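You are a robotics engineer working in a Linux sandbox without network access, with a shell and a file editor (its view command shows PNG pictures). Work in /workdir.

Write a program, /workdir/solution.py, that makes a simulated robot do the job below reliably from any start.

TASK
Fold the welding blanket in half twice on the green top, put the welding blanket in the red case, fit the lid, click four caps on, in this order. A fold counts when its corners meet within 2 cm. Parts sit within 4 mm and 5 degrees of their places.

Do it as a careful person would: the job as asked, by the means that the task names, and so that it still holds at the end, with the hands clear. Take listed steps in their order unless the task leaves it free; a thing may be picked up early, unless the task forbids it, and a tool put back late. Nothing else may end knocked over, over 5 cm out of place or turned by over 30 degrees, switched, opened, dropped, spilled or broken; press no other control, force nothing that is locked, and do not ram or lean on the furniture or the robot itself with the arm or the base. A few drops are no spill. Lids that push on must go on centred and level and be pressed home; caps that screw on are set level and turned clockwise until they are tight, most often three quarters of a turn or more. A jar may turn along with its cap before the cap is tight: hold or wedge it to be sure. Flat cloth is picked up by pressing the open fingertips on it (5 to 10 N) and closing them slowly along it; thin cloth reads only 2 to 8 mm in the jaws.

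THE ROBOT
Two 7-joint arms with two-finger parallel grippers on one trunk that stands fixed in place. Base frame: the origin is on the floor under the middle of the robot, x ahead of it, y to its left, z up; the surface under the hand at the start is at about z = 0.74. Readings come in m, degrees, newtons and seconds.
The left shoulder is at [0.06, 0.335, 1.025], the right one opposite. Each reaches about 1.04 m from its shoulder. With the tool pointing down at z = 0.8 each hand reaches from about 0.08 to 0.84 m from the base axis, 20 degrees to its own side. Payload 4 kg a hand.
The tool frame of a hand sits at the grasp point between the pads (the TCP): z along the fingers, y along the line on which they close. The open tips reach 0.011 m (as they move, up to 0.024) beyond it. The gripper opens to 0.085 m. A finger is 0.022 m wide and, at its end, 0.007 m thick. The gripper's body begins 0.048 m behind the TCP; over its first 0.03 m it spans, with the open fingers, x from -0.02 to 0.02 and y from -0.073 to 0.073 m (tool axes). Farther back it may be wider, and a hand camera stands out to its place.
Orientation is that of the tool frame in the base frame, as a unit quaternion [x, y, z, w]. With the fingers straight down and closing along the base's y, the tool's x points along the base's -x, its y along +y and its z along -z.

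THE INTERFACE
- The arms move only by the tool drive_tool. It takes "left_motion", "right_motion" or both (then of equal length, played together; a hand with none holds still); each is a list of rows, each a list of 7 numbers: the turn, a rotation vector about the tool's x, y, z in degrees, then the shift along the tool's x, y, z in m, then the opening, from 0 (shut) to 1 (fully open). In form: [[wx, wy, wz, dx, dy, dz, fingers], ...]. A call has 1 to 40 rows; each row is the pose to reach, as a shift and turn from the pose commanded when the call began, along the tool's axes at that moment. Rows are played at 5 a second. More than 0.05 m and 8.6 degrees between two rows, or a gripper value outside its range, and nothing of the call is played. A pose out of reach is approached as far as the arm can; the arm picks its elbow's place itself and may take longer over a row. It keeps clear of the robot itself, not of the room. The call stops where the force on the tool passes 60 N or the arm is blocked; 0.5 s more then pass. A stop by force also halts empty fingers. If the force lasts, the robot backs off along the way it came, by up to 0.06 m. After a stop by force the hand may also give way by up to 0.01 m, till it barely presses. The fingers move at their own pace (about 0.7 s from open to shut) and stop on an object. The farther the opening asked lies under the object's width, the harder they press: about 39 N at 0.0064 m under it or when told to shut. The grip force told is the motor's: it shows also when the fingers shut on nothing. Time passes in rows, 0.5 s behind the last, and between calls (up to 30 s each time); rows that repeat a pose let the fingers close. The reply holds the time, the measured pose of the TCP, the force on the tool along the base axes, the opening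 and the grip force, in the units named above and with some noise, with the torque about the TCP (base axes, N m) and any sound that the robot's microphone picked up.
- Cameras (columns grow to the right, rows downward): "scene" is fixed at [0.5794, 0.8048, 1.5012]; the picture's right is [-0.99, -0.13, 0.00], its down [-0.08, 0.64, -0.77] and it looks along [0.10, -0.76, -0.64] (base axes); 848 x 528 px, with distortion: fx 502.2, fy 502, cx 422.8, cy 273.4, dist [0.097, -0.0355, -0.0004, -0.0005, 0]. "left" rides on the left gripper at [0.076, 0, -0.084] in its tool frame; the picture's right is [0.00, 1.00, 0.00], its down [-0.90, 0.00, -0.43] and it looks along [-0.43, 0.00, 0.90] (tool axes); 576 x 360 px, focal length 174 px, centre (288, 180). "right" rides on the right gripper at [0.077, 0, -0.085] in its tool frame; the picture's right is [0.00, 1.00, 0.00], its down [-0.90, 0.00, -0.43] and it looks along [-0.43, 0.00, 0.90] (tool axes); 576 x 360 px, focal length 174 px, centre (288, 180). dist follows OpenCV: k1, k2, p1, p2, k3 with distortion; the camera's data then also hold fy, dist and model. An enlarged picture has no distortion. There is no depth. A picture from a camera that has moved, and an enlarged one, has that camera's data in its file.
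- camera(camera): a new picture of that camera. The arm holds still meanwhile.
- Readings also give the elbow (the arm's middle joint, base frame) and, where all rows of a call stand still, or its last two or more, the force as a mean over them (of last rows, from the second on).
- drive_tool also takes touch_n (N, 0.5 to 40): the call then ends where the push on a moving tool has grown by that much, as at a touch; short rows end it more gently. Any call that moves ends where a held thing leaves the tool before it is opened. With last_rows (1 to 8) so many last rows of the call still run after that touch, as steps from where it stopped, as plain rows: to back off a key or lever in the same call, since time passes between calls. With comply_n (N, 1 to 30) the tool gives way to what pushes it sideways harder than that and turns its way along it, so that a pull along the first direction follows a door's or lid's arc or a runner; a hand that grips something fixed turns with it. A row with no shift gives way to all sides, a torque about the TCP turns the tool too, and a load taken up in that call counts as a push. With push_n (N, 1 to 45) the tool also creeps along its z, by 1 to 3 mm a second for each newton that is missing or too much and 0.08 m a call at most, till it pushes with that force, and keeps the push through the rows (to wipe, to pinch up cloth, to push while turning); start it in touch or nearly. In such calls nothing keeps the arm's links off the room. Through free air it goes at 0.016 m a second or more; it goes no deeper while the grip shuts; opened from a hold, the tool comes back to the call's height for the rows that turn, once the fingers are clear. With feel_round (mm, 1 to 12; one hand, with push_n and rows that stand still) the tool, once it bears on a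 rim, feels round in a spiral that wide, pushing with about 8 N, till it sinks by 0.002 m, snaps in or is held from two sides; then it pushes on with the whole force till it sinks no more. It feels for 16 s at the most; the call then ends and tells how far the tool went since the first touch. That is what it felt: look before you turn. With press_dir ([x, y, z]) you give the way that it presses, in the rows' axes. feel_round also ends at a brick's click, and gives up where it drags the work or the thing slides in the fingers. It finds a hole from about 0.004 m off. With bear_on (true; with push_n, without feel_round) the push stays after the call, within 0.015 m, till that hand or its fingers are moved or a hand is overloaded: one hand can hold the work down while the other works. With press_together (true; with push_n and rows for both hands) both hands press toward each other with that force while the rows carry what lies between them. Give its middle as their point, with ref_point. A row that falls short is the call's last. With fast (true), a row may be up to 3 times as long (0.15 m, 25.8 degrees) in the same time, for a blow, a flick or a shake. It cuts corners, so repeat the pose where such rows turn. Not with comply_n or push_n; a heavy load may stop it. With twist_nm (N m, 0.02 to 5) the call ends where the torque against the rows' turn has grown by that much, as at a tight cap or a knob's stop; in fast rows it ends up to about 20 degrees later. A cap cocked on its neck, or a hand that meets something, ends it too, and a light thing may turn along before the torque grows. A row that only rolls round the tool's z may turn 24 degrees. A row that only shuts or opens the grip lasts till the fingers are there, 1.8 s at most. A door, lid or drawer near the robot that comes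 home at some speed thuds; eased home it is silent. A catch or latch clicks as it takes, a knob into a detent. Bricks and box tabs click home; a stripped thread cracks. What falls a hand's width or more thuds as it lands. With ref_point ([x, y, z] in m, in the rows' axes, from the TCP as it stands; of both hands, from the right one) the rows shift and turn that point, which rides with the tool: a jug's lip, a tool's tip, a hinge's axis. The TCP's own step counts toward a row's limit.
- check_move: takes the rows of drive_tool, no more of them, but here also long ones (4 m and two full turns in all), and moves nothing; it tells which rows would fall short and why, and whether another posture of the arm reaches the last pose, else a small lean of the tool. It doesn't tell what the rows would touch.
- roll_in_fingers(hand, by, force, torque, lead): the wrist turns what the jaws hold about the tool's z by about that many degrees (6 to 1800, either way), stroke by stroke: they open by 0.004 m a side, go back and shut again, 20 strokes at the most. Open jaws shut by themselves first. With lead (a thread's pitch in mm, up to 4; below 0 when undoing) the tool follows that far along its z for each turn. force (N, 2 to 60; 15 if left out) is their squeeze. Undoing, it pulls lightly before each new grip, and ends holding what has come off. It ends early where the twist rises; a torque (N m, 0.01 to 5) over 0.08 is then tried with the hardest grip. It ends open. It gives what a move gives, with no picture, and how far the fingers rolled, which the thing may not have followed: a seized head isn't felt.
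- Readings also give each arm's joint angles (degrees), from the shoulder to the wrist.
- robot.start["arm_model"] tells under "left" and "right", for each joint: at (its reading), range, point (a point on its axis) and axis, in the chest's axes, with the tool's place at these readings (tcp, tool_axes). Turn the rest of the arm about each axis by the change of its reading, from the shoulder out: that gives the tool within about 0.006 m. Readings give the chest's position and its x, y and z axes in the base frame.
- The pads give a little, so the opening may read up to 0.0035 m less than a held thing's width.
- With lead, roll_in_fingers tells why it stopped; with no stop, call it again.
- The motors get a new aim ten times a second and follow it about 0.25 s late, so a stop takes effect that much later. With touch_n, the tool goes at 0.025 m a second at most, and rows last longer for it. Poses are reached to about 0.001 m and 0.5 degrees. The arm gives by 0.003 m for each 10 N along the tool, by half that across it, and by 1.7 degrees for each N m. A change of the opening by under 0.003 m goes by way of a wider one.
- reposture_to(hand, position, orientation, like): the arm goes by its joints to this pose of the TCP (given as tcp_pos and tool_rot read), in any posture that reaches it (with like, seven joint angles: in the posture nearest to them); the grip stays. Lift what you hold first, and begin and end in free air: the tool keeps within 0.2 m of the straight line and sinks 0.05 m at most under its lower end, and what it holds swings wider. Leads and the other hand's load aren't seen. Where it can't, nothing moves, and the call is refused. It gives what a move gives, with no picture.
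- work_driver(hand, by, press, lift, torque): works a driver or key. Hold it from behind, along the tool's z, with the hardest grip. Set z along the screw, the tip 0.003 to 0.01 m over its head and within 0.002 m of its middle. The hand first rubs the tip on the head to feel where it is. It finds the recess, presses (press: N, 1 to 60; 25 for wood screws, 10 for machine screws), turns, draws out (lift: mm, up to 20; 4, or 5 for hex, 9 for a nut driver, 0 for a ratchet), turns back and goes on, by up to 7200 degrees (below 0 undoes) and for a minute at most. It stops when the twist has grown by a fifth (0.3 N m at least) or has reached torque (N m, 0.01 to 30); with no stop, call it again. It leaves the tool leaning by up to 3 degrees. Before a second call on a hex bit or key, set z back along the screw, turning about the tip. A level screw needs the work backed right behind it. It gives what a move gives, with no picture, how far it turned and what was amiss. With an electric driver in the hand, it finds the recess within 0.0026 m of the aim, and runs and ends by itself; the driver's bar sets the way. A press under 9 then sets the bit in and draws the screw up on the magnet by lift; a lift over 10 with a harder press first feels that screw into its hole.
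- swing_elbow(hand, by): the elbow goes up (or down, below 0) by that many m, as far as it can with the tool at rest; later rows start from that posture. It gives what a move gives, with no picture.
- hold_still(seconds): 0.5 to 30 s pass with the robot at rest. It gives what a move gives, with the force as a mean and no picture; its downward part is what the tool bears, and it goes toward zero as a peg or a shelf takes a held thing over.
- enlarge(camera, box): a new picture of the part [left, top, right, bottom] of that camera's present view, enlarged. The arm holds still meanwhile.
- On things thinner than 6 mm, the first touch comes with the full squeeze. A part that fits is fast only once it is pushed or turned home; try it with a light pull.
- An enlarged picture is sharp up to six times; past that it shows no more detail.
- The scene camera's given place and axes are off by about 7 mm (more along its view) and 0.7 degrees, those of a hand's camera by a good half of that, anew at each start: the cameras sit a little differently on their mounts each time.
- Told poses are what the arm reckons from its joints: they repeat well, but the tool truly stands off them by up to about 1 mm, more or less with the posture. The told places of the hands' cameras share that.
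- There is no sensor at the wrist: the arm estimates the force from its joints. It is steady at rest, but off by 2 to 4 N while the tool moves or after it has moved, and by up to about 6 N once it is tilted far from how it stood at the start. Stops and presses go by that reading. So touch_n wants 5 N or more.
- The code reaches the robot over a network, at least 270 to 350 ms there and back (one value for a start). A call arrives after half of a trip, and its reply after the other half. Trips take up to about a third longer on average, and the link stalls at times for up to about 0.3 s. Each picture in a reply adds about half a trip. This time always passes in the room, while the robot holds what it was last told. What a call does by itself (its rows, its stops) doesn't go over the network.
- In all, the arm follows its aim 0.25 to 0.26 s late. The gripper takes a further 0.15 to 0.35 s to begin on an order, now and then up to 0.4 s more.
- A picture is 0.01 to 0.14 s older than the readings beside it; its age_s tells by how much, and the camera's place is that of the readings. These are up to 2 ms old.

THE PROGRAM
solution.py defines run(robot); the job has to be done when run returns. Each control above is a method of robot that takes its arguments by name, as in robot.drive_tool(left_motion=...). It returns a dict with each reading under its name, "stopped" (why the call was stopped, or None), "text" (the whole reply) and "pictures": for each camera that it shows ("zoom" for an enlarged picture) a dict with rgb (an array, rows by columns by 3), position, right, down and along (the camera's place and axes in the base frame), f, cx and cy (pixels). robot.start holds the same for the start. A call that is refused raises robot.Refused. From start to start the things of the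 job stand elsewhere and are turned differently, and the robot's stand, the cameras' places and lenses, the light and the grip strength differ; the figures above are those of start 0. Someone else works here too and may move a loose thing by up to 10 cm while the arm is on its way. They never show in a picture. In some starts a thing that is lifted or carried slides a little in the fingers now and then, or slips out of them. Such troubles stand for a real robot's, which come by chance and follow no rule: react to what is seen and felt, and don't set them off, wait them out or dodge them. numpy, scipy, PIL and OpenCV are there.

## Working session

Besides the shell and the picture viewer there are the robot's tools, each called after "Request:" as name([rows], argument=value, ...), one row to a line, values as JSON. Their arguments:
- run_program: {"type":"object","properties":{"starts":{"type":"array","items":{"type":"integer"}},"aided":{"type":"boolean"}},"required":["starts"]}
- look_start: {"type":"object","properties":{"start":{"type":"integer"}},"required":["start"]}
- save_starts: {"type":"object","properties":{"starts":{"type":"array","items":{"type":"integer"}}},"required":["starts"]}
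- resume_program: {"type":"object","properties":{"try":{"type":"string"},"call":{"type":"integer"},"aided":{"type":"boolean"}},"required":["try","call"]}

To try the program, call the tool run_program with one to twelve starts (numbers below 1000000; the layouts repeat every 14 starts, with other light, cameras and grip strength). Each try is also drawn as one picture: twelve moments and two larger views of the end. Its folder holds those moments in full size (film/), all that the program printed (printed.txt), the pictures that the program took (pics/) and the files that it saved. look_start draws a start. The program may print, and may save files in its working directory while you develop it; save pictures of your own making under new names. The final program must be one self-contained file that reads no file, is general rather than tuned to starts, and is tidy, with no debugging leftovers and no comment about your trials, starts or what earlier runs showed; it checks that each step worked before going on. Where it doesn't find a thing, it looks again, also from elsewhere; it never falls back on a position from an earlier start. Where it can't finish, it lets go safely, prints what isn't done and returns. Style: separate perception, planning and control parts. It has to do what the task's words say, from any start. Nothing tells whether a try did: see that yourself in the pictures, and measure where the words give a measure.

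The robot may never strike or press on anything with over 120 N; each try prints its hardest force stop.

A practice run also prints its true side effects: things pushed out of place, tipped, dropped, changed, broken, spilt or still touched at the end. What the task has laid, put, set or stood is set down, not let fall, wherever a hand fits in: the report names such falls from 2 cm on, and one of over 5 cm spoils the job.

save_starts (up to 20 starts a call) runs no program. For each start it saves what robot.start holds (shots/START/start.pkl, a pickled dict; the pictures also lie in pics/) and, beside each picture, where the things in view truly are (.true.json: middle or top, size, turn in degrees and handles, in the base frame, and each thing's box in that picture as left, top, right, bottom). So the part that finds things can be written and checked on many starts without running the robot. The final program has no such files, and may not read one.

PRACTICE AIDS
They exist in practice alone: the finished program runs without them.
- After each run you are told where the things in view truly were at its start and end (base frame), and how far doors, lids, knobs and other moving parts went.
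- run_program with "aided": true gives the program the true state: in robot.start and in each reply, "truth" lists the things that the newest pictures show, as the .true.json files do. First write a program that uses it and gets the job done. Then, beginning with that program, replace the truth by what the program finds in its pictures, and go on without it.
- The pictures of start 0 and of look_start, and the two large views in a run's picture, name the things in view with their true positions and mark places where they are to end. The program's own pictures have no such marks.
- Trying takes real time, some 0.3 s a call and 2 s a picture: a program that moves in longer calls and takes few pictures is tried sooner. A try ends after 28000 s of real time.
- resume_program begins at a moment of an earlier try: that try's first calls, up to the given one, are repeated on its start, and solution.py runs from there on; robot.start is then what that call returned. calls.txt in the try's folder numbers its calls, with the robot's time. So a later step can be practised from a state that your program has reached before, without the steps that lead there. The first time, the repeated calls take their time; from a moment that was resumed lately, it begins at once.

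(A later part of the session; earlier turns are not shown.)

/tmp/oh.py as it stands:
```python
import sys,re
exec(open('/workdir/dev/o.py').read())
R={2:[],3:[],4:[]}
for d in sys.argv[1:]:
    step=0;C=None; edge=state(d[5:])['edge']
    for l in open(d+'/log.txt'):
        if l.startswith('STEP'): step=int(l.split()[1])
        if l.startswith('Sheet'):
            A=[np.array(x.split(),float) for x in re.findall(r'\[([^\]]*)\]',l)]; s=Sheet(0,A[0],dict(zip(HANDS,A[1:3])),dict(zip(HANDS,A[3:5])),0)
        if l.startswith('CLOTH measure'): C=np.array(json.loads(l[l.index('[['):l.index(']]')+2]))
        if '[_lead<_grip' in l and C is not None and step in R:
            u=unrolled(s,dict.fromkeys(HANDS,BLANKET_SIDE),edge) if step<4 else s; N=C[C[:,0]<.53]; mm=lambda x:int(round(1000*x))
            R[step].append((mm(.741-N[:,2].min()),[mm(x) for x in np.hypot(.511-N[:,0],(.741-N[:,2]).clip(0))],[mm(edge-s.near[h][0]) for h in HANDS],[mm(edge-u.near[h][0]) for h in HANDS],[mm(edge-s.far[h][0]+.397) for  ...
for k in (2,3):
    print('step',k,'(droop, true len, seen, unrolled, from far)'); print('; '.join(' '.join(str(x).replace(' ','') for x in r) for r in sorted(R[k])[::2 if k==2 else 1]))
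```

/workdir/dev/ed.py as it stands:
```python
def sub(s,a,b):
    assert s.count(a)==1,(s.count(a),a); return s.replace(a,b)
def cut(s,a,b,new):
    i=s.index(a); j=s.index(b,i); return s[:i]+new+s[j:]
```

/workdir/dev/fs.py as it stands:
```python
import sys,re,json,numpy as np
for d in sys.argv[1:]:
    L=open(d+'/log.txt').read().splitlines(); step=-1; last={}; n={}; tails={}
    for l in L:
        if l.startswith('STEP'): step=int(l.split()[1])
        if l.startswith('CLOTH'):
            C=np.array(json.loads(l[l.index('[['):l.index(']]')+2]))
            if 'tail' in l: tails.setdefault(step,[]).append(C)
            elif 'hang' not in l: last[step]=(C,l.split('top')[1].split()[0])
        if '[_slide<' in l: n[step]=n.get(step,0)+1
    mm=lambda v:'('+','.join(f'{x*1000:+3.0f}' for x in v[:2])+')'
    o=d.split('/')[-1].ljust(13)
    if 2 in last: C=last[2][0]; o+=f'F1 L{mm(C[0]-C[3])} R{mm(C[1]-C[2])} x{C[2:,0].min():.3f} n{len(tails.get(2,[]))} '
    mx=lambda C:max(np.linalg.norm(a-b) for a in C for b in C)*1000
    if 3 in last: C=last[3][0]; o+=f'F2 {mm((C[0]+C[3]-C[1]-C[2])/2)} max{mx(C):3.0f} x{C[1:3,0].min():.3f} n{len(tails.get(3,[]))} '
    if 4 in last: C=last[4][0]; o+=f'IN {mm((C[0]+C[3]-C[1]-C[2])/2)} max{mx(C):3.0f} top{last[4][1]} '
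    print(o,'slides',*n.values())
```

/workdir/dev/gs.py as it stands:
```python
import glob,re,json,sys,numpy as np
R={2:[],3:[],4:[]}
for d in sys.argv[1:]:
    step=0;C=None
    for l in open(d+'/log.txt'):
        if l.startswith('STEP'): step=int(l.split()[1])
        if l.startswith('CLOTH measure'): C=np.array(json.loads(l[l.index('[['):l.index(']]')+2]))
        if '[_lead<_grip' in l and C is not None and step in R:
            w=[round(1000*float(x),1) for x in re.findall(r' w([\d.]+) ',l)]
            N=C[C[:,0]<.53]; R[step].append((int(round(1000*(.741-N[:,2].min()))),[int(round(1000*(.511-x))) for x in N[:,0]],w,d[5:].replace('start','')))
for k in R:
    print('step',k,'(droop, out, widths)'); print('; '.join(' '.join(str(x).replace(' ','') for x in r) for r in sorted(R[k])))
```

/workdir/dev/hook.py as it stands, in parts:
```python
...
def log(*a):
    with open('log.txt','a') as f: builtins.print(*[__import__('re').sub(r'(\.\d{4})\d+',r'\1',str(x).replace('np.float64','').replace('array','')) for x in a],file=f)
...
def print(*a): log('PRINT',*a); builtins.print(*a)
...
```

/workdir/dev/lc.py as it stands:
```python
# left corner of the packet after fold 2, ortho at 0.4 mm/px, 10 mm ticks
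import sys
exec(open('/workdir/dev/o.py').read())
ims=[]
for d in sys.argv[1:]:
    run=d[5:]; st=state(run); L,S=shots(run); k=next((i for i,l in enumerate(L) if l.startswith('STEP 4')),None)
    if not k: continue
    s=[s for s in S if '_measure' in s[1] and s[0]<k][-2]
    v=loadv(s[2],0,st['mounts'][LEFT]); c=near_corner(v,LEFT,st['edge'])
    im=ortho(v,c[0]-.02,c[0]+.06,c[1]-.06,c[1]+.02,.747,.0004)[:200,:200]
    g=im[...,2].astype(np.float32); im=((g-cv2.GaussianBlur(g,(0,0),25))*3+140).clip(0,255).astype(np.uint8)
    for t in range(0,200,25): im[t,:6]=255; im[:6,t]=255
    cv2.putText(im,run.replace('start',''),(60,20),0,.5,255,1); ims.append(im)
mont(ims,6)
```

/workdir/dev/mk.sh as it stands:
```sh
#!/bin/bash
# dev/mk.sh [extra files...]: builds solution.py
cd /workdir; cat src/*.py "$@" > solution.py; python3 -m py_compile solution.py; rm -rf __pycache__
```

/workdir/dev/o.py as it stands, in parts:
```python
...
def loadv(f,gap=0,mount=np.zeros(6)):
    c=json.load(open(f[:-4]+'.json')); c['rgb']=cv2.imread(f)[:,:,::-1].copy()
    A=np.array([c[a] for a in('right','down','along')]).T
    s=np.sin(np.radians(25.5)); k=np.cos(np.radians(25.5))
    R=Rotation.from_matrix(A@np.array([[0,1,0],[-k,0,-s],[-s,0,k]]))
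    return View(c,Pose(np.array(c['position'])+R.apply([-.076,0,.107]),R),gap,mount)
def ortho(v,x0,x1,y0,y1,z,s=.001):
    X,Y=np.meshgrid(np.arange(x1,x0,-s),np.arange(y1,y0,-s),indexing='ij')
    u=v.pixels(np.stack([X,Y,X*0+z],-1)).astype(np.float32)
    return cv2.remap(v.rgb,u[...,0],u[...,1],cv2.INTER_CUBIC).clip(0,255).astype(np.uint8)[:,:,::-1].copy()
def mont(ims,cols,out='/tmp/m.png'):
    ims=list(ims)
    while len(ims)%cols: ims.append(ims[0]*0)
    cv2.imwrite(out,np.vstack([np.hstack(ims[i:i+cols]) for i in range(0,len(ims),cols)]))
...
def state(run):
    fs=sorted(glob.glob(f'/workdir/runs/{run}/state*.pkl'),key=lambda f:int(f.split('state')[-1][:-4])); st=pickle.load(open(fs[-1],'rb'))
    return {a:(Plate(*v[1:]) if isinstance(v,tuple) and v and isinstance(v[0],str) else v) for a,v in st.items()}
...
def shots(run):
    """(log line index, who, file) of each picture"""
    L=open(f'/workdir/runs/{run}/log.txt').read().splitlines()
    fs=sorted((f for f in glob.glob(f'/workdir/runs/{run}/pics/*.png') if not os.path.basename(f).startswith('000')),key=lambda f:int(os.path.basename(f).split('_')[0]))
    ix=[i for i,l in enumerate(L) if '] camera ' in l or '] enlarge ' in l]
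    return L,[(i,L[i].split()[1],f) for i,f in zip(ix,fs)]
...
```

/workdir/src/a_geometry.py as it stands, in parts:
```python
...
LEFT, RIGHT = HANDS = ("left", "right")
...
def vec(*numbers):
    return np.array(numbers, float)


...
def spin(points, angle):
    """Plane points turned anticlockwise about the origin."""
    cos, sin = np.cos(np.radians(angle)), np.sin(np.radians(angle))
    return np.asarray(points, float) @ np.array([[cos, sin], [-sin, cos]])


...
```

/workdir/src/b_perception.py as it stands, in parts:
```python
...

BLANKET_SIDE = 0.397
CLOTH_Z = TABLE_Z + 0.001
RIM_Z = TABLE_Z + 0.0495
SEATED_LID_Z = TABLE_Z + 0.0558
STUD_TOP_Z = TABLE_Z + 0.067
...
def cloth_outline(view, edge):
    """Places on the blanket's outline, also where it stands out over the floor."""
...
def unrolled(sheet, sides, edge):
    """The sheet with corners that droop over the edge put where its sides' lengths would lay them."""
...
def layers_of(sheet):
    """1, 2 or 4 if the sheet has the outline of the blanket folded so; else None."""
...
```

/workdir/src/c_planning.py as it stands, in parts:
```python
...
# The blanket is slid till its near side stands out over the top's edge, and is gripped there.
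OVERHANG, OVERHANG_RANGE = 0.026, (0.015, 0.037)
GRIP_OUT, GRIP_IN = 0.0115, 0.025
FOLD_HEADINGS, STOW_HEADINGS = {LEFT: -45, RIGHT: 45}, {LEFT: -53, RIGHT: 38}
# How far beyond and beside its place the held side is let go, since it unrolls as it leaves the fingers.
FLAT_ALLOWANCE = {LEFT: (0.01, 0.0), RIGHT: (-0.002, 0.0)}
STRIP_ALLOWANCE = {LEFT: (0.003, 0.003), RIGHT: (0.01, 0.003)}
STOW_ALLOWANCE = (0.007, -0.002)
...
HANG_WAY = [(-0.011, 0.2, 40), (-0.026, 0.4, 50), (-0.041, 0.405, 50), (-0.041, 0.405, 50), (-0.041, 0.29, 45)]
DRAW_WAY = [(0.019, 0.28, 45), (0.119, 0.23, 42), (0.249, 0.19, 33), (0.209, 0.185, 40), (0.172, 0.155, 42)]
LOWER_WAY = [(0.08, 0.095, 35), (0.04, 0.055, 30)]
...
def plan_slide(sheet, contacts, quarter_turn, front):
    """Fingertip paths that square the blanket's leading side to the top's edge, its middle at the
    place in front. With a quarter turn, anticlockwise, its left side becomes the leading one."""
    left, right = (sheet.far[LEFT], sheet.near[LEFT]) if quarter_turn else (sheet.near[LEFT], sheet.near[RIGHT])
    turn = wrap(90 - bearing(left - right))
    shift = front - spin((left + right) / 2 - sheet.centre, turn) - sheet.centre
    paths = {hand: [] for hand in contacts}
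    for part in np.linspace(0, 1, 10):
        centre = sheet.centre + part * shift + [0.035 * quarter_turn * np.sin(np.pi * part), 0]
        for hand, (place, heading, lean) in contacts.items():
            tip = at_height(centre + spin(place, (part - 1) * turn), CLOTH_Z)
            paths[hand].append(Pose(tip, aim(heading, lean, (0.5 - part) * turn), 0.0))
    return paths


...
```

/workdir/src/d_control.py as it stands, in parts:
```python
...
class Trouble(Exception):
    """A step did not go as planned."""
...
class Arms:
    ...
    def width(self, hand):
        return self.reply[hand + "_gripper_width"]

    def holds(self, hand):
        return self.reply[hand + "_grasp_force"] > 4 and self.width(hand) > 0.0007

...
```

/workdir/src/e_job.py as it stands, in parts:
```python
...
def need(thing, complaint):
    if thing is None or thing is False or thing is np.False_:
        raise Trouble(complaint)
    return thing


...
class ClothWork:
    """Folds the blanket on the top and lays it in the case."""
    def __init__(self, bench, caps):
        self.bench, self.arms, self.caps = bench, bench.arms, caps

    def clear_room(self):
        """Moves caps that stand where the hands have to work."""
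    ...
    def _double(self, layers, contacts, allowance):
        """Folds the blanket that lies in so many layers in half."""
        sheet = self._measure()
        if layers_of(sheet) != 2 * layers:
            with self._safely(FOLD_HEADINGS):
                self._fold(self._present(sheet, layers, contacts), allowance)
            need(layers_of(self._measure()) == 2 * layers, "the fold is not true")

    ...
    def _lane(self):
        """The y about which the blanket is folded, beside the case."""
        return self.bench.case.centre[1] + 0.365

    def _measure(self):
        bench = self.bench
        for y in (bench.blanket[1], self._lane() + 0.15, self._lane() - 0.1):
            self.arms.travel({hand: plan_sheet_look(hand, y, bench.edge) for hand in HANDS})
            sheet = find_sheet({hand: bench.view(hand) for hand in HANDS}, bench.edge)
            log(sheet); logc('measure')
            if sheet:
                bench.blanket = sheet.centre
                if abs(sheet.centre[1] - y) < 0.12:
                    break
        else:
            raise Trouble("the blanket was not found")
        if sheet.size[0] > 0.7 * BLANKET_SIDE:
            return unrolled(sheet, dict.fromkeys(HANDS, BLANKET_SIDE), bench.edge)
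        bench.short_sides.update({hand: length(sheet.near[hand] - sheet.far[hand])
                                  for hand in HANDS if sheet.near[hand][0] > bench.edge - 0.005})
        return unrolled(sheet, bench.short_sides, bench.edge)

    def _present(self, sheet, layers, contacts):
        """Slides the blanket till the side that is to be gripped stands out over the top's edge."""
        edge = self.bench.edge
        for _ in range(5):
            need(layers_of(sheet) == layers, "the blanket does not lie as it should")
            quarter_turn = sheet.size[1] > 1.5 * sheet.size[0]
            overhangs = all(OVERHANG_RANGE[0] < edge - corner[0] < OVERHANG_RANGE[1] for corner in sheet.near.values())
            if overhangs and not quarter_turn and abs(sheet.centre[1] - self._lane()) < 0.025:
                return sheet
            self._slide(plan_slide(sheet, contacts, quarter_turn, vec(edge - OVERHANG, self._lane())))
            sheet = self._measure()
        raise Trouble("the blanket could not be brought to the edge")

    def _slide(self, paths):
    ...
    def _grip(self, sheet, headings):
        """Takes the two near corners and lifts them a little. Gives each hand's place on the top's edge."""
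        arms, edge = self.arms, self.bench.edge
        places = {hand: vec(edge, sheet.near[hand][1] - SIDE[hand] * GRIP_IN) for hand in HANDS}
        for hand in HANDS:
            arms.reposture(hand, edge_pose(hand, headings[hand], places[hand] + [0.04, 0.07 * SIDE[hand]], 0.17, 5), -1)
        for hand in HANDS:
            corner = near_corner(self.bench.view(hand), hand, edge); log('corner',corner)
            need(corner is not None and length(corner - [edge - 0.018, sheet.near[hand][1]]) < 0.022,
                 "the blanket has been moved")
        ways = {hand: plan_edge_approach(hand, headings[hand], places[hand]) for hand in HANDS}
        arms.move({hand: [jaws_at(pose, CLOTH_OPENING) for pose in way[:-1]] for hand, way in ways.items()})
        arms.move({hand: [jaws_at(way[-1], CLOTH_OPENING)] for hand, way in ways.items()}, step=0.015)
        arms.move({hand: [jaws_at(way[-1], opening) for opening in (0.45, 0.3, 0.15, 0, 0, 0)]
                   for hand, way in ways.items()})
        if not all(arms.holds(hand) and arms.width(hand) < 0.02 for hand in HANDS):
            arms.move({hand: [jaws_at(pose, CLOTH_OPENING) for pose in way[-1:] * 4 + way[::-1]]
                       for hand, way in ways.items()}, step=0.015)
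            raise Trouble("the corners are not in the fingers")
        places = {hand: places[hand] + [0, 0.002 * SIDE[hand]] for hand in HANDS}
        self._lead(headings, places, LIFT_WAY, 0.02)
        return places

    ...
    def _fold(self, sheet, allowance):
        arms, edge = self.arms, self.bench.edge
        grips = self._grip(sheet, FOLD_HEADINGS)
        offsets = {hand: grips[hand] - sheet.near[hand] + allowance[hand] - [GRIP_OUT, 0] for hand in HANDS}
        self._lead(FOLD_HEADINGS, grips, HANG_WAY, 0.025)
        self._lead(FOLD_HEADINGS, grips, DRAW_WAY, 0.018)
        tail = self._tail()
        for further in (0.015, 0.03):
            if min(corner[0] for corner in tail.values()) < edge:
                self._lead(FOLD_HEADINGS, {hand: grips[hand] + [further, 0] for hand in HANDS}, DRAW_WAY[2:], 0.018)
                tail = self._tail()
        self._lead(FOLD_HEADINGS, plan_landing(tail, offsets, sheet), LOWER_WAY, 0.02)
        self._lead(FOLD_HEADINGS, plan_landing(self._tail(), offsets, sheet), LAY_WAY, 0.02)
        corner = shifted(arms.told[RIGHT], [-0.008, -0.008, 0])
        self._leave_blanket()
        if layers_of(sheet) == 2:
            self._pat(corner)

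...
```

```bash
cd /workdir && python3 - <<'E'
import sys; sys.path.insert(0,'dev')
from ed import *
f='src/b_perception.py'; s=open(f).read()
s=sub(s,"BLANKET_SIDE = 0.397\n","BLANKET_SIDE = 0.397\n# A crease stands up a little, and so looks longer than it is.\nCREASE_SIDE = 0.407\n")
open(f,'w').write(s)
f='src/c_planning.py'; s=open(f).read()
s=sub(s,"OVERHANG, OVERHANG_RANGE = 0.026, (0.015, 0.037)\n","""# By its layers: the least overhang that gives a hold, the aim, and the most that does not curl under.
OVERHANG = {1: (0.014, 0.023, 0.027), 2: (0.013, 0.021, 0.024), 4: (0.015, 0.025, 0.033)}
# More than this between the shut fingers is a bunch.
THICKEST = {1: 0.007, 2: 0.008, 4: 0.02}
""")
open(f,'w').write(s)
f='src/e_job.py'; s=open(f).read()
s=sub(s,"        self.bench, self.arms, self.caps = bench, bench.arms, caps\n","        self.bench, self.arms, self.caps = bench, bench.arms, caps\n        self.extra_overhang = 0.0\n")
s=sub(s,"            return unrolled(sheet, dict.fromkeys(HANDS, BLANKET_SIDE), bench.edge)\n","""            left_side = BLANKET_SIDE if sheet.size[1] > 0.7 * BLANKET_SIDE else CREASE_SIDE
            return unrolled(sheet, {LEFT: left_side, RIGHT: BLANKET_SIDE}, bench.edge)
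""")
s=cut(s,"        edge = self.bench.edge\n        for _ in range(5):","            sheet = self._measure()\n        raise",'''        edge = self.bench.edge
        least, overhang, most = np.add(OVERHANG[layers], self.extra_overhang)
        for slides in range(5):
            need(layers_of(sheet) == layers, "the blanket does not lie as it should")
            quarter_turn = sheet.size[1] > 1.5 * sheet.size[0]
            placed = (not quarter_turn and abs(sheet.centre[1] - self._lane()) < 0.025
                      and all(least < edge - corner[0] < most for corner in sheet.near.values()))
            if placed and (slides or not self.extra_overhang):
                return sheet
            self._slide(plan_slide(sheet, contacts, quarter_turn, vec(edge - overhang, self._lane())))
''')
s=sub(s,"""        if not all(arms.holds(hand) and arms.width(hand) < 0.02 for hand in HANDS):
""","""        bunched = max(map(arms.width, HANDS)) > THICKEST[layers_of(sheet)]
        if bunched or not all(map(arms.holds, HANDS)):
            self.extra_overhang += -0.003 if bunched else 0.003
""")
s=sub(s,"""            raise Trouble("the corners are not in the fingers")
""","""            raise Trouble("the corners do not lie flat in the fingers")
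        self.extra_overhang = 0.0
""")
open(f,'w').write(s)
E
cat > /tmp/x5.py <<'E'

_g=ClothWork._grip
def _x(self,sheet,h):
    # practise the way back out of a bad grip
    if layers_of(sheet)==2 and not globals().get('DONE') and abs(self.bench.case.centre[1]+.435)<.01:
        globals()['DONE']=1; THICKEST[2]=0.001
    try: return _g(self,sheet,h)
    finally: THICKEST[2]=0.008
ClothWork._grip=_x
ONLY=[0,1,2,3,4]
E
dev/mk.sh /tmp/x5.py dev/hook.py
```

```text
(no output)
```

Request:
run_program(starts=[54,8,30,34,15,16,51,27], aided=true)

```text
start 54: the program ran to its end; ended at 384 s after 156 calls; force stops 0; side effects: none; picture: runs/064_start54/film.png
truly, at the start (base frame, m): welding blanket middle [0.767, -0.128, 0.741], its own corners [[0.558, 0.073, 0.741], [0.571, -0.329, 0.741], [0.969, -0.322, 0.741], [0.956, 0.079, 0.741]], 100% lying open; green top top [0.87, -0.1, 0.74], turned -90.0 degrees; blanket case top [0.715, -0.485, 0.744], turned -90.0 degrees; case lid middle [0.774, 0.3, 0.758], turned -90.0 degrees; black cap middle [0.547, 0.131, 0.748], turned -64.0 degrees; black cap middle [0.671, 0.117, 0.748], turned 170.0 degrees; black cap middle [0.567, 0.279, 0.748], turned -137.0 degrees; black cap middle [0.585, 0.427, 0.748], turned 105.0 degrees
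truly, at the end (base frame, m): welding blanket middle [0.712, -0.484, 0.748], its own corners [[0.627, -0.582, 0.75], [0.626, -0.584, 0.745], [0.624, -0.585, 0.747], [0.624, -0.58, 0.748]], 27% lying open; green top top [0.87, -0.1, 0.74], turned -90.0 degrees; blanket case top [0.715, -0.485, 0.744], turned -90.0 degrees; case lid middle [0.774, 0.3, 0.758], turned -90.0 degrees; black cap middle [0.547, 0.131, 0.748], turned -64.0 degrees; black cap middle [0.591, 0.184, 0.748], turned 174.0 degrees; black cap middle [0.567, 0.279, 0.748], turned -137.0 degrees; black cap middle [0.585, 0.427, 0.748], turned 105.0 degrees; red case middle [0.715, -0.485, 0.773], turned -90.0 degrees
The job is done.

start 8: the program ran to its end; ended at 361 s after 148 calls; force stops 0; side effects: none; picture: runs/064_start8/film.png
truly, at the start (base frame, m): welding blanket middle [0.738, -0.114, 0.741], its own corners [[0.53, 0.087, 0.741], [0.542, -0.314, 0.741], [0.939, -0.309, 0.741], [0.927, 0.093, 0.741]], 100% lying open; green top top [0.87, -0.1, 0.74], turned -90.0 degrees; blanket case top [0.715, -0.485, 0.744], turned -90.0 degrees; case lid middle [0.765, 0.308, 0.758], turned -170.0 degrees; black cap middle [0.56, 0.137, 0.748], turned -68.0 degrees; black cap middle [0.554, 0.212, 0.748], turned 72.0 degrees; black cap middle [0.578, 0.337, 0.748], turned -155.0 degrees; black cap middle [0.541, 0.418, 0.748], turned -119.0 degrees; red case middle [0.715, -0.485, 0.773], turned -90.0 degrees
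truly, at the end (base frame, m): welding blanket middle [0.712, -0.486, 0.748], its own corners [[0.623, -0.578, 0.75], [0.62, -0.575, 0.745], [0.621, -0.581, 0.746], [0.619, -0.581, 0.748]], 26% lying open; green top top [0.87, -0.1, 0.74], turned -90.0 degrees; blanket case top [0.715, -0.485, 0.744], turned -90.0 degrees; case lid middle [0.765, 0.308, 0.758], turned -170.0 degrees; black cap middle [0.56, 0.137, 0.748], turned -68.0 degrees; black cap middle [0.554, 0.212, 0.748], turned 72.0 degrees; black cap middle [0.578, 0.337, 0.748], turned -155.0 degrees; black cap middle [0.541, 0.418, 0.748], turned -119.0 degrees; red case middle [0.715, -0.485, 0.773], turned -90.0 degrees
The job is done.

start 30: the program ran to its end; ended at 462 s after 178 calls; force stops 0; side effects: none; picture: runs/064_start30/film.png
truly, at the start (base frame, m): welding blanket middle [0.723, -0.067, 0.741], its own corners [[0.513, 0.132, 0.741], [0.529, -0.269, 0.741], [0.926, -0.259, 0.741], [0.91, 0.141, 0.741]], 100% lying open; green top top [0.87, -0.05, 0.74], turned -90.0 degrees; blanket case top [0.715, -0.435, 0.744], turned -90.0 degrees; case lid middle [0.76, 0.354, 0.758], turned -6.0 degrees; black cap middle [0.563, 0.335, 0.748], turned 173.0 degrees; black cap middle [0.553, 0.262, 0.748], turned 1.0 degrees; black cap middle [0.534, 0.177, 0.748], turned -104.0 degrees; black cap middle [0.559, 0.464, 0.748], turned -56.0 degrees
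truly, at the end (base frame, m): welding blanket middle [0.714, -0.436, 0.748], its own corners [[0.62, -0.523, 0.75], [0.621, -0.527, 0.745], [0.62, -0.528, 0.747], [0.618, -0.525, 0.748]], 26% lying open; green top top [0.87, -0.05, 0.74], turned -90.0 degrees; blanket case top [0.715, -0.435, 0.744], turned -90.0 degrees; case lid middle [0.76, 0.354, 0.758], turned -6.0 degrees; black cap middle [0.563, 0.335, 0.748], turned 173.0 degrees; black cap middle [0.534, 0.177, 0.748], turned -104.0 degrees; black cap middle [0.559, 0.464, 0.748], turned -56.0 degrees; red case middle [0.715, -0.435, 0.773], turned -90.0 degrees
Trying to fold it in half again: the corners do not lie flat in the fingers.
The job is done.

start 34: the program ran to its end; ended at 746 s after 304 calls; force stops 0; side effects: none; picture: runs/064_start34/film.png
truly, at the start (base frame, m): welding blanket middle [0.774, -0.01, 0.741], its own corners [[0.575, 0.201, 0.741], [0.569, -0.201, 0.741], [0.966, -0.214, 0.741], [0.973, 0.187, 0.741]], 100% lying open; green top top [0.87, 0.0, 0.74], turned -90.0 degrees; blanket case top [0.715, -0.385, 0.744], turned -90.0 degrees; case lid middle [0.767, 0.382, 0.758], turned 8.0 degrees; black cap middle [0.561, 0.417, 0.748], turned 135.0 degrees; black cap middle [0.552, 0.225, 0.748], turned -50.0 degrees; black cap middle [0.58, 0.365, 0.748], turned 39.0 degrees; black cap middle [0.543, 0.318, 0.748], turned -54.0 degrees
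truly, at the end (base frame, m): welding blanket middle [0.587, -0.022, 0.744], its own corners [[0.497, -0.117, 0.745], [0.497, -0.116, 0.737], [0.498, -0.124, 0.739], [0.494, -0.111, 0.742]], 26% lying open; green top top [0.87, 0.0, 0.74], turned -90.0 degrees; blanket case top [0.715, -0.385, 0.744], turned -90.0 degrees; case lid middle [0.767, 0.382, 0.758], turned 8.0 degrees; black cap middle [0.561, 0.417, 0.748], turned 135.0 degrees; black cap middle [0.592, 0.285, 0.748], turned -43.0 degrees; black cap middle [0.58, 0.365, 0.748], turned 39.0 degrees; black cap middle [0.543, 0.318, 0.748], turned -54.0 degrees; red case middle [0.715, -0.385, 0.773], turned -90.0 degrees
Trying to put it in the case: the blanket could not be brought to the edge.
Trying to put it in the case: the blanket could not be brought to the edge.
Trying to put it in the case: the blanket could not be brought to the edge.
Trying to put it in the case: the blanket could not be brought to the edge.
Not done: put it in the case.

start 15: the program ran to its end; ended at 355 s after 144 calls; force stops 0; side effects: none; picture: runs/064_start15/film.png
truly, at the start (base frame, m): welding blanket middle [0.775, 0.091, 0.741], its own corners [[0.578, 0.303, 0.741], [0.569, -0.099, 0.741], [0.966, -0.114, 0.741], [0.975, 0.287, 0.741]], 100% lying open; green top top [0.87, 0.1, 0.74], turned -90.0 degrees; blanket case top [0.715, -0.285, 0.744], turned -90.0 degrees; case lid middle [0.76, 0.515, 0.758], turned 0.0 degrees; black cap middle [0.538, 0.43, 0.748], turned -79.0 degrees; black cap middle [0.583, 0.421, 0.748], turned 61.0 degrees; black cap middle [0.583, 0.555, 0.748], turned -127.0 degrees; black cap middle [0.547, 0.373, 0.748], turned 109.0 degrees
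truly, at the end (base frame, m): welding blanket middle [0.714, -0.285, 0.748], its own corners [[0.625, -0.382, 0.75], [0.624, -0.38, 0.745], [0.626, -0.383, 0.746], [0.622, -0.381, 0.748]], 26% lying open; green top top [0.87, 0.1, 0.74], turned -90.0 degrees; blanket case top [0.715, -0.285, 0.744], turned -90.0 degrees; case lid middle [0.76, 0.515, 0.758], turned 0.0 degrees; black cap middle [0.538, 0.43, 0.748], turned -79.0 degrees; black cap middle [0.583, 0.421, 0.748], turned 61.0 degrees; black cap middle [0.583, 0.555, 0.748], turned -127.0 degrees; black cap middle [0.547, 0.373, 0.748], turned 109.0 degrees
The job is done.

start 16: the program ran to its end; ended at 432 s after 168 calls; force stops 0; side effects: none; picture: runs/064_start16/film.png
truly, at the start (base frame, m): welding blanket middle [0.723, -0.067, 0.741], its own corners [[0.513, 0.132, 0.741], [0.529, -0.269, 0.741], [0.926, -0.259, 0.741], [0.91, 0.141, 0.741]], 100% lying open; green top top [0.87, -0.05, 0.74], turned -90.0 degrees; blanket case top [0.715, -0.435, 0.744], turned -90.0 degrees; case lid middle [0.76, 0.354, 0.758], turned -6.0 degrees; black cap middle [0.563, 0.335, 0.748], turned 173.0 degrees; black cap middle [0.553, 0.262, 0.748], turned 1.0 degrees; black cap middle [0.534, 0.177, 0.748], turned -104.0 degrees; black cap middle [0.559, 0.464, 0.748], turned -56.0 degrees; red case middle [0.715, -0.435, 0.773], turned -90.0 degrees
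truly, at the end (base frame, m): welding blanket middle [0.711, -0.442, 0.748], its own corners [[0.623, -0.539, 0.75], [0.622, -0.537, 0.745], [0.623, -0.54, 0.746], [0.622, -0.54, 0.748]], 26% lying open; green top top [0.87, -0.05, 0.74], turned -90.0 degrees; blanket case top [0.715, -0.435, 0.744], turned -90.0 degrees; case lid middle [0.76, 0.354, 0.758], turned -6.0 degrees; black cap middle [0.563, 0.335, 0.748], turned 173.0 degrees; black cap middle [0.559, 0.464, 0.748], turned -56.0 degrees; red case middle [0.715, -0.435, 0.773], turned -90.0 degrees
Trying to fold it in half again: the corners do not lie flat in the fingers.
The job is done.

start 51: the program ran to its end; ended at 371 s after 154 calls; force stops 0; side effects: none; picture: runs/064_start51/film.png
truly, at the start (base frame, m): welding blanket middle [0.76, 0.05, 0.741], its own corners [[0.55, 0.25, 0.741], [0.563, -0.151, 0.741], [0.961, -0.144, 0.741], [0.948, 0.257, 0.741]], 100% lying open; green top top [0.87, 0.05, 0.74], turned -90.0 degrees; blanket case top [0.715, -0.335, 0.744], turned -90.0 degrees; case lid middle [0.777, 0.445, 0.758], turned -91.0 degrees; black cap middle [0.696, 0.638, 0.748], turned -48.0 degrees; black cap middle [0.588, 0.351, 0.748], turned 152.0 degrees; black cap middle [0.525, 0.15, 0.748], turned 139.0 degrees; black cap middle [0.567, 0.479, 0.748], turned 111.0 degrees
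truly, at the end (base frame, m): welding blanket middle [0.714, -0.335, 0.749], its own corners [[0.623, -0.43, 0.75], [0.624, -0.431, 0.745], [0.626, -0.432, 0.746], [0.621, -0.426, 0.748]], 26% lying open; green top top [0.87, 0.05, 0.74], turned -90.0 degrees; blanket case top [0.715, -0.335, 0.744], turned -90.0 degrees; case lid middle [0.777, 0.445, 0.758], turned -91.0 degrees; black cap middle [0.696, 0.638, 0.748], turned -48.0 degrees; black cap middle [0.588, 0.351, 0.748], turned 152.0 degrees; black cap middle [0.572, 0.415, 0.748], turned 169.0 degrees; black cap middle [0.567, 0.479, 0.748], turned 111.0 degrees; red case middle [0.715, -0.335, 0.773], turned -90.0 degrees
The job is done.

start 27: the program ran to its end; ended at 383 s after 155 calls; force stops 0; side effects: none; picture: runs/064_start27/film.png
truly, at the start (base frame, m): welding blanket middle [0.742, -0.121, 0.741], its own corners [[0.523, 0.068, 0.741], [0.557, -0.332, 0.741], [0.954, -0.304, 0.741], [0.919, 0.095, 0.741]], 100% lying open; green top top [0.87, -0.1, 0.74], turned -90.0 degrees; blanket case top [0.715, -0.485, 0.744], turned -90.0 degrees; case lid middle [0.72, 0.346, 0.758], turned 8.0 degrees; black cap middle [0.623, 0.122, 0.748], turned -41.0 degrees; black cap middle [0.535, 0.306, 0.748], turned 129.0 degrees; black cap middle [0.528, 0.441, 0.748], turned -36.0 degrees; black cap middle [0.702, 0.142, 0.748], turned -118.0 degrees
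truly, at the end (base frame, m): welding blanket middle [0.711, -0.486, 0.749], its own corners [[0.625, -0.581, 0.75], [0.622, -0.579, 0.745], [0.624, -0.584, 0.746], [0.621, -0.581, 0.749]], 26% lying open; green top top [0.87, -0.1, 0.74], turned -90.0 degrees; blanket case top [0.715, -0.485, 0.744], turned -90.0 degrees; case lid middle [0.72, 0.346, 0.758], turned 8.0 degrees; black cap middle [0.572, 0.184, 0.748], turned -36.0 degrees; black cap middle [0.535, 0.306, 0.748], turned 129.0 degrees; black cap middle [0.702, 0.142, 0.748], turned -118.0 degrees; red case middle [0.715, -0.485, 0.773], turned -90.0 degrees
The job is done.
```

```bash
cd /workdir && python3 dev/fs.py runs/064_*; python3 dev/gs.py runs/064_*; python3 /tmp/oh.py runs/064_*; awk '/STEP 3/{f=1} f' runs/064_start34/log.txt | grep "^Sheet" | sed -E 's/ +/ /g' | head -9; python3 - <<'E'
exec(open('/workdir/dev/o.py').read())
ims=[]
for run in ('064_start34','064_start8'):
    st=state(run); L,S=shots(run); k=next(i for i,l in enumerate(L) if l.startswith('STEP 4'))
    M=[s for s in S if s[0]>k and '_measure' in s[1]][:4]
    for s in M:
        h=L[s[0]].split()[-1]; v=loadv(s[2],0,st['mounts'][h]); y=st['case'].centre[1]+.365
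        im=ortho(v,.46,.76,y-.15,y+.15,CLOTH_Z)[:300,:300].copy()
        for p in cloth_outline(v,st['edge']): cv2.circle(im,(int((y+.15-p[1])*1000),int((.76-p[0])*1000)),0,(255,255,0))
        ims.append(im)
mont(ims,4)
E
```

```text
064_start15  F1 L( -1, -2) R( -2, +4) x0.522 n3 F2 ( -2, +1) max  7 x0.532 n3 IN ( -2, +0) max  5 top0.773  slides 1 1 1
064_start16  F1 L( +1, -2) R( -3, +4) x0.527 n3 F2 ( -3, +1) max  8 x0.529 n3 IN ( +0, -1) max  5 top0.774  slides 1 2 1
064_start27  F1 L( -2, -1) R( -2, +2) x0.525 n3 F2 ( -1, +1) max  7 x0.543 n3 IN ( +0, +1) max  6 top0.772  slides 1 1 1
064_start30  F1 L( +2, -2) R( +0, +3) x0.537 n4 F2 ( -2, +3) max  7 x0.542 n3 IN ( -2, +4) max  6 top0.775  slides 1 3 1
064_start34  F1 L( -5, -2) R( -2, +2) x0.523 n3 F2 ( -2, +6) max 14 x0.548 n3 IN ( -2, +6) max 14 top0.77  slides 1 1 20
064_start51  F1 L( -1, -2) R( -2, +4) x0.529 n3 F2 ( -6, +3) max  9 x0.529 n3 IN ( -3, +4) max  8 top0.78  slides 1 1 1
064_start54  F1 L( +0, +0) R( -2, +4) x0.516 n3 F2 ( -3, +4) max  6 x0.538 n3 IN ( +0, +4) max  5 top0.773  slides 1 1 1
064_start8   F1 L( +1, -4) R( -4, +5) x0.538 n4 F2 ( +0, -3) max  9 x0.539 n3 IN ( +1, -1) max  7 top0.77  slides 1 1 1
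step 2 (droop, out, widths)
11 [19,14] [2.0,2.0] 064_30; 11 [19,15] [1.5,2.0] 064_54; 11 [19,15] [2.0,2.0] 064_16; 12 [18,16] [1.9,1.6] 064_51; 12 [19,16] [1.6,1.6] 064_27; 12 [19,16] [2.0,2.0] 064_15; 13 [15,16] [1.8,1.8] 064_34; 15 [20,15] [1.6,1.6] 064_8
step 3 (droop, out, widths)
6 [18,18] [2.9,2.9] 064_15; 6 [18,20] [2.4,2.4] 064_34; 7 [20,20] [2.4,2.4] 064_54; 8 [20,20] [2.5,2.7] 064_30; 8 [20,21] [2.4,2.4] 064_27; 9 [19,22] [2.3,2.3] 064_8; 9 [22,22] [2.4,2.4] 064_51; 10 [21,22] [2.5,2.7] 064_16
step 4 (droop, out, widths)
3 [20,14,16,21] [4.5,4.0] 064_51; 5 [20,15,19,21] [4.0,4.0] 064_54; 7 [21,15,18,21] [4.5,4.5] 064_30; 8 [19,16,17,21] [4.4,4.4] 064_15; 9 [22,15,17,22] [4.0,4.5] 064_16; 10 [19,18,19,23] [3.9,3.9] 064_8; 10 [21,17,18,22] [4.0,4.0] 064_27
step 2 (droop, true len, seen, unrolled, from far)
11 [21,18] [14,12] [21,19] [21,19]; 11 [22,19] [14,12] [21,19] [21,19]; 12 [21,20] [14,12] [20,20] [20,20]; 13 [16,21] [17,10] [17,20] [17,20]
step 3 (droop, true len, seen, unrolled, from far)
6 [18,19] [18,17] [18,17] [9,17]; 6 [18,21] [14,19] [14,19] [6,17]; 7 [21,21] [17,19] [17,19] [7,17]; 8 [21,22] [13,19] [13,19] [11,19]; 8 [21,22] [15,19] [15,19] [7,18]; 9 [20,24] [17,20] [17,21] [10,21]; 9 [23,24] [15,21] [15,21] [4,21]; 10 [22,24] [12,19] [12,20] [11,20]
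Sheet([0.1983 0.4021] near [0.5165 0.1648] [ 0.5274 -0.238 ] far [0.7157 0.1644] [ 0.7249 -0.2367])
Sheet([0.4017 0.1938] near [0.4983 0.0752] [ 0.4937 -0.1151] far [0.9032 0.0829] [ 0.8922 -0.1142])
Sheet([0.2002 0.1972] near [0.5132 0.0598] [ 0.5496 -0.1312] far [0.7129 0.0884] [ 0.747 -0.1087])
Sheet([0.2002 0.1969] near [0.5132 0.06 ] [ 0.5496 -0.1309] far [0.7129 0.0883] [ 0.7471 -0.1082])
Sheet([0.198 0.1977] near [0.4816 0.0701] [ 0.4981 -0.1254] far [0.6785 0.0787] [ 0.6969 -0.1195])
Sheet([0.1963 0.1976] near [0.4815 0.07 ] [ 0.4978 -0.1253] far [0.6747 0.0787] [ 0.6968 -0.1194])
Sheet([0.1968 0.1975] near [0.4816 0.07 ] [ 0.4982 -0.1253] far [0.6762 0.0786] [ 0.697 -0.1194])
Sheet([0.199 0.1977] near [0.4813 0.0698] [ 0.4975 -0.1253] far [0.6794 0.0792] [ 0.6969 -0.1196])
Sheet([0.1986 0.1975] near [0.4815 0.0702] [ 0.4983 -0.125 ] far [0.6796 0.0792] [ 0.6972 -0.1192])
```

View /tmp/m.png

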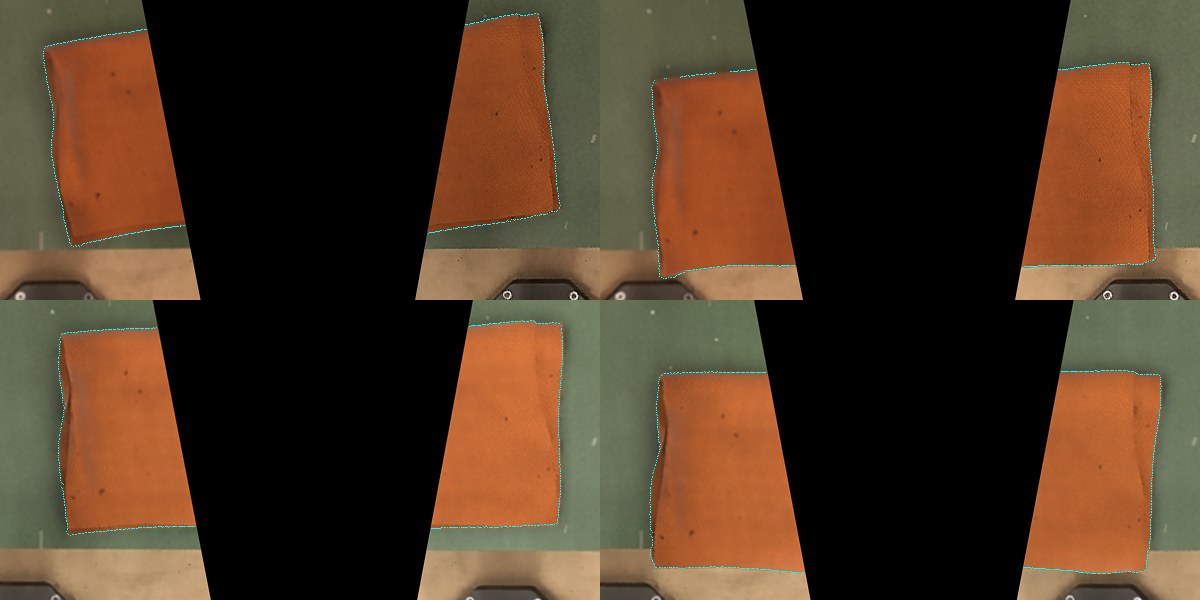

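```bash
cd /workdir && cat > dev/tl.py <<'E'
import sys,re,numpy as np
for d in sys.argv[1:]:
    o=d[5:].ljust(12)
    for l in open(d+'/log.txt'):
        if l.startswith('STEP 3'): o=o.ljust(60)+'| '
        if l.startswith('tail'):
            A=[np.array(x.split(','),float) for x in re.findall(r'\[([^\]]*)\]',l)]; o+=f'({1000*(A[0][0]-.511):.0f},{1000*(A[1][0]-.511):.0f}) '
    print(o)
E
python3 dev/tl.py runs/050_* runs/064_*; python3 dev/lc.py runs/064_*
```

```text
050_start16 (-2,-12) (23,32) (23,32)                        | (12,23) (16,24) 
050_start26 (-5,-13) (19,30) (20,30)                        | (8,20) (12,21) 
050_start28 (-5,-9) (11,19) (12,19)                         | (-9,4) (3,16) (10,15) 
050_start29 (-6,-7) (16,29) (17,28)                         | (4,21) (12,21) 
050_start30 (-5,-10) (9,17) (10,18)                         | (-0,4) (5,5) 
050_start31 (-5,-11) (17,28) (19,28)                        | (3,16) (8,14) 
050_start32 (-6,-9) (15,24) (16,23)                         | (7,18) (10,20) 
050_start33 (-4,-11) (10,21) (11,20)                        | (-27,-16) (20,29) (25,31) 
050_start34 (-19,-8) (19,31) (21,29)                        | (9,27) (15,24) 
050_start8  (-2,-14) (20,25) (19,25)                        | (16,20) (16,21) 
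064_start15 (-4,-10) (10,18) (10,18)                        | (-7,-7) (2,18) (10,20) 
064_start16 (-2,-8) (17,23) (17,23)                         | | (-2,13) (3,17) (9,17) 
064_start27 (-3,-6) (13,24) (14,24)                         | (-10,-11) (15,32) (21,32) 
064_start30 (-5,-5) (-14,-12) (26,28) (26,28)               | | (-9,-10) (12,28) (18,29) 
064_start34 (-8,-6) (6,25) (8,24)                           | (-12,-3) (7,36) (13,38) 
064_start51 (-3,-7) (17,24) (18,24)                         | (-8,8) (2,17) (7,17) 
064_start54 (-5,-10) (4,9) (5,8)                            | (-22,-17) (9,24) (14,25) 
064_start8  (-2,-6) (-1,-2) (30,26) (30,27)                 | (-25,-17) (17,25) (22,26) 
```

View /tmp/m.png

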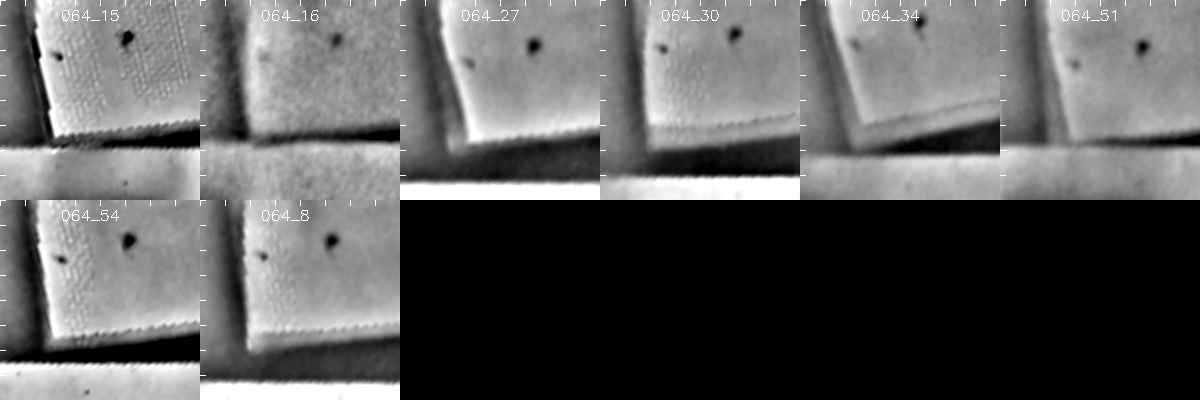

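```bash
cd /workdir && python3 - <<'E'
import sys; sys.path.insert(0,'dev')
from ed import *
f='src/c_planning.py'; s=open(f).read()
s=sub(s,"RIGHT: (-0.002, 0.0)}","RIGHT: (0.0, 0.0)}")
s=sub(s,"{LEFT: (0.003, 0.003), RIGHT: (0.01, 0.003)}","{LEFT: (-0.001, 0.003), RIGHT: (0.011, 0.003)}")
s=sub(s,"(0.249, 0.19, 33), (0.209, 0.185, 40), (0.172, 0.155, 42)]","(0.264, 0.19, 33), (0.224, 0.185, 40), (0.187, 0.155, 42)]")
s=sub(s,"""    place in front. With a quarter turn, anticlockwise, its left side becomes the leading one.\"\"\"""",
"""    place in front. With a quarter turn, anticlockwise, its left side becomes the leading one.
    The cloth lags behind a turn, most of all under a single hand, so the hands turn further.\"\"\"""")
s=sub(s,"    paths = {hand: [] for hand in contacts}\n","    lag = 4.5 if len(contacts) == 1 else 0.6\n    sweep = turn + np.clip(turn, -lag, lag)\n    paths = {hand: [] for hand in contacts}\n")
s=sub(s,"spin(place, (part - 1) * turn)","spin(place, part * sweep - turn)")
s=sub(s,"(0.5 - part) * turn","(0.5 - part) * sweep")
open(f,'w').write(s)
f='src/e_job.py'; s=open(f).read()
s=sub(s,"for further in (0.015, 0.03):","for further in (0.012, 0.025):")
s=sub(s,"""            placed = (not quarter_turn""","""            leeway = 0.0015 * max(0, slides - 1)
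            placed = (not quarter_turn""")
s=sub(s,"all(least < edge - corner[0] < most for","all(least - leeway < edge - corner[0] < most + leeway for")
s=sub(s,"for slides in range(5):","for slides in range(6):")
open(f,'w').write(s)
E
python3 dev/final.py; echo "ONLY=[0,1,2,3,4]" > /tmp/x5.py; dev/mk.sh dev/hook.py /tmp/x5.py
```

```text
leftovers []
1841 lines; long: []
```

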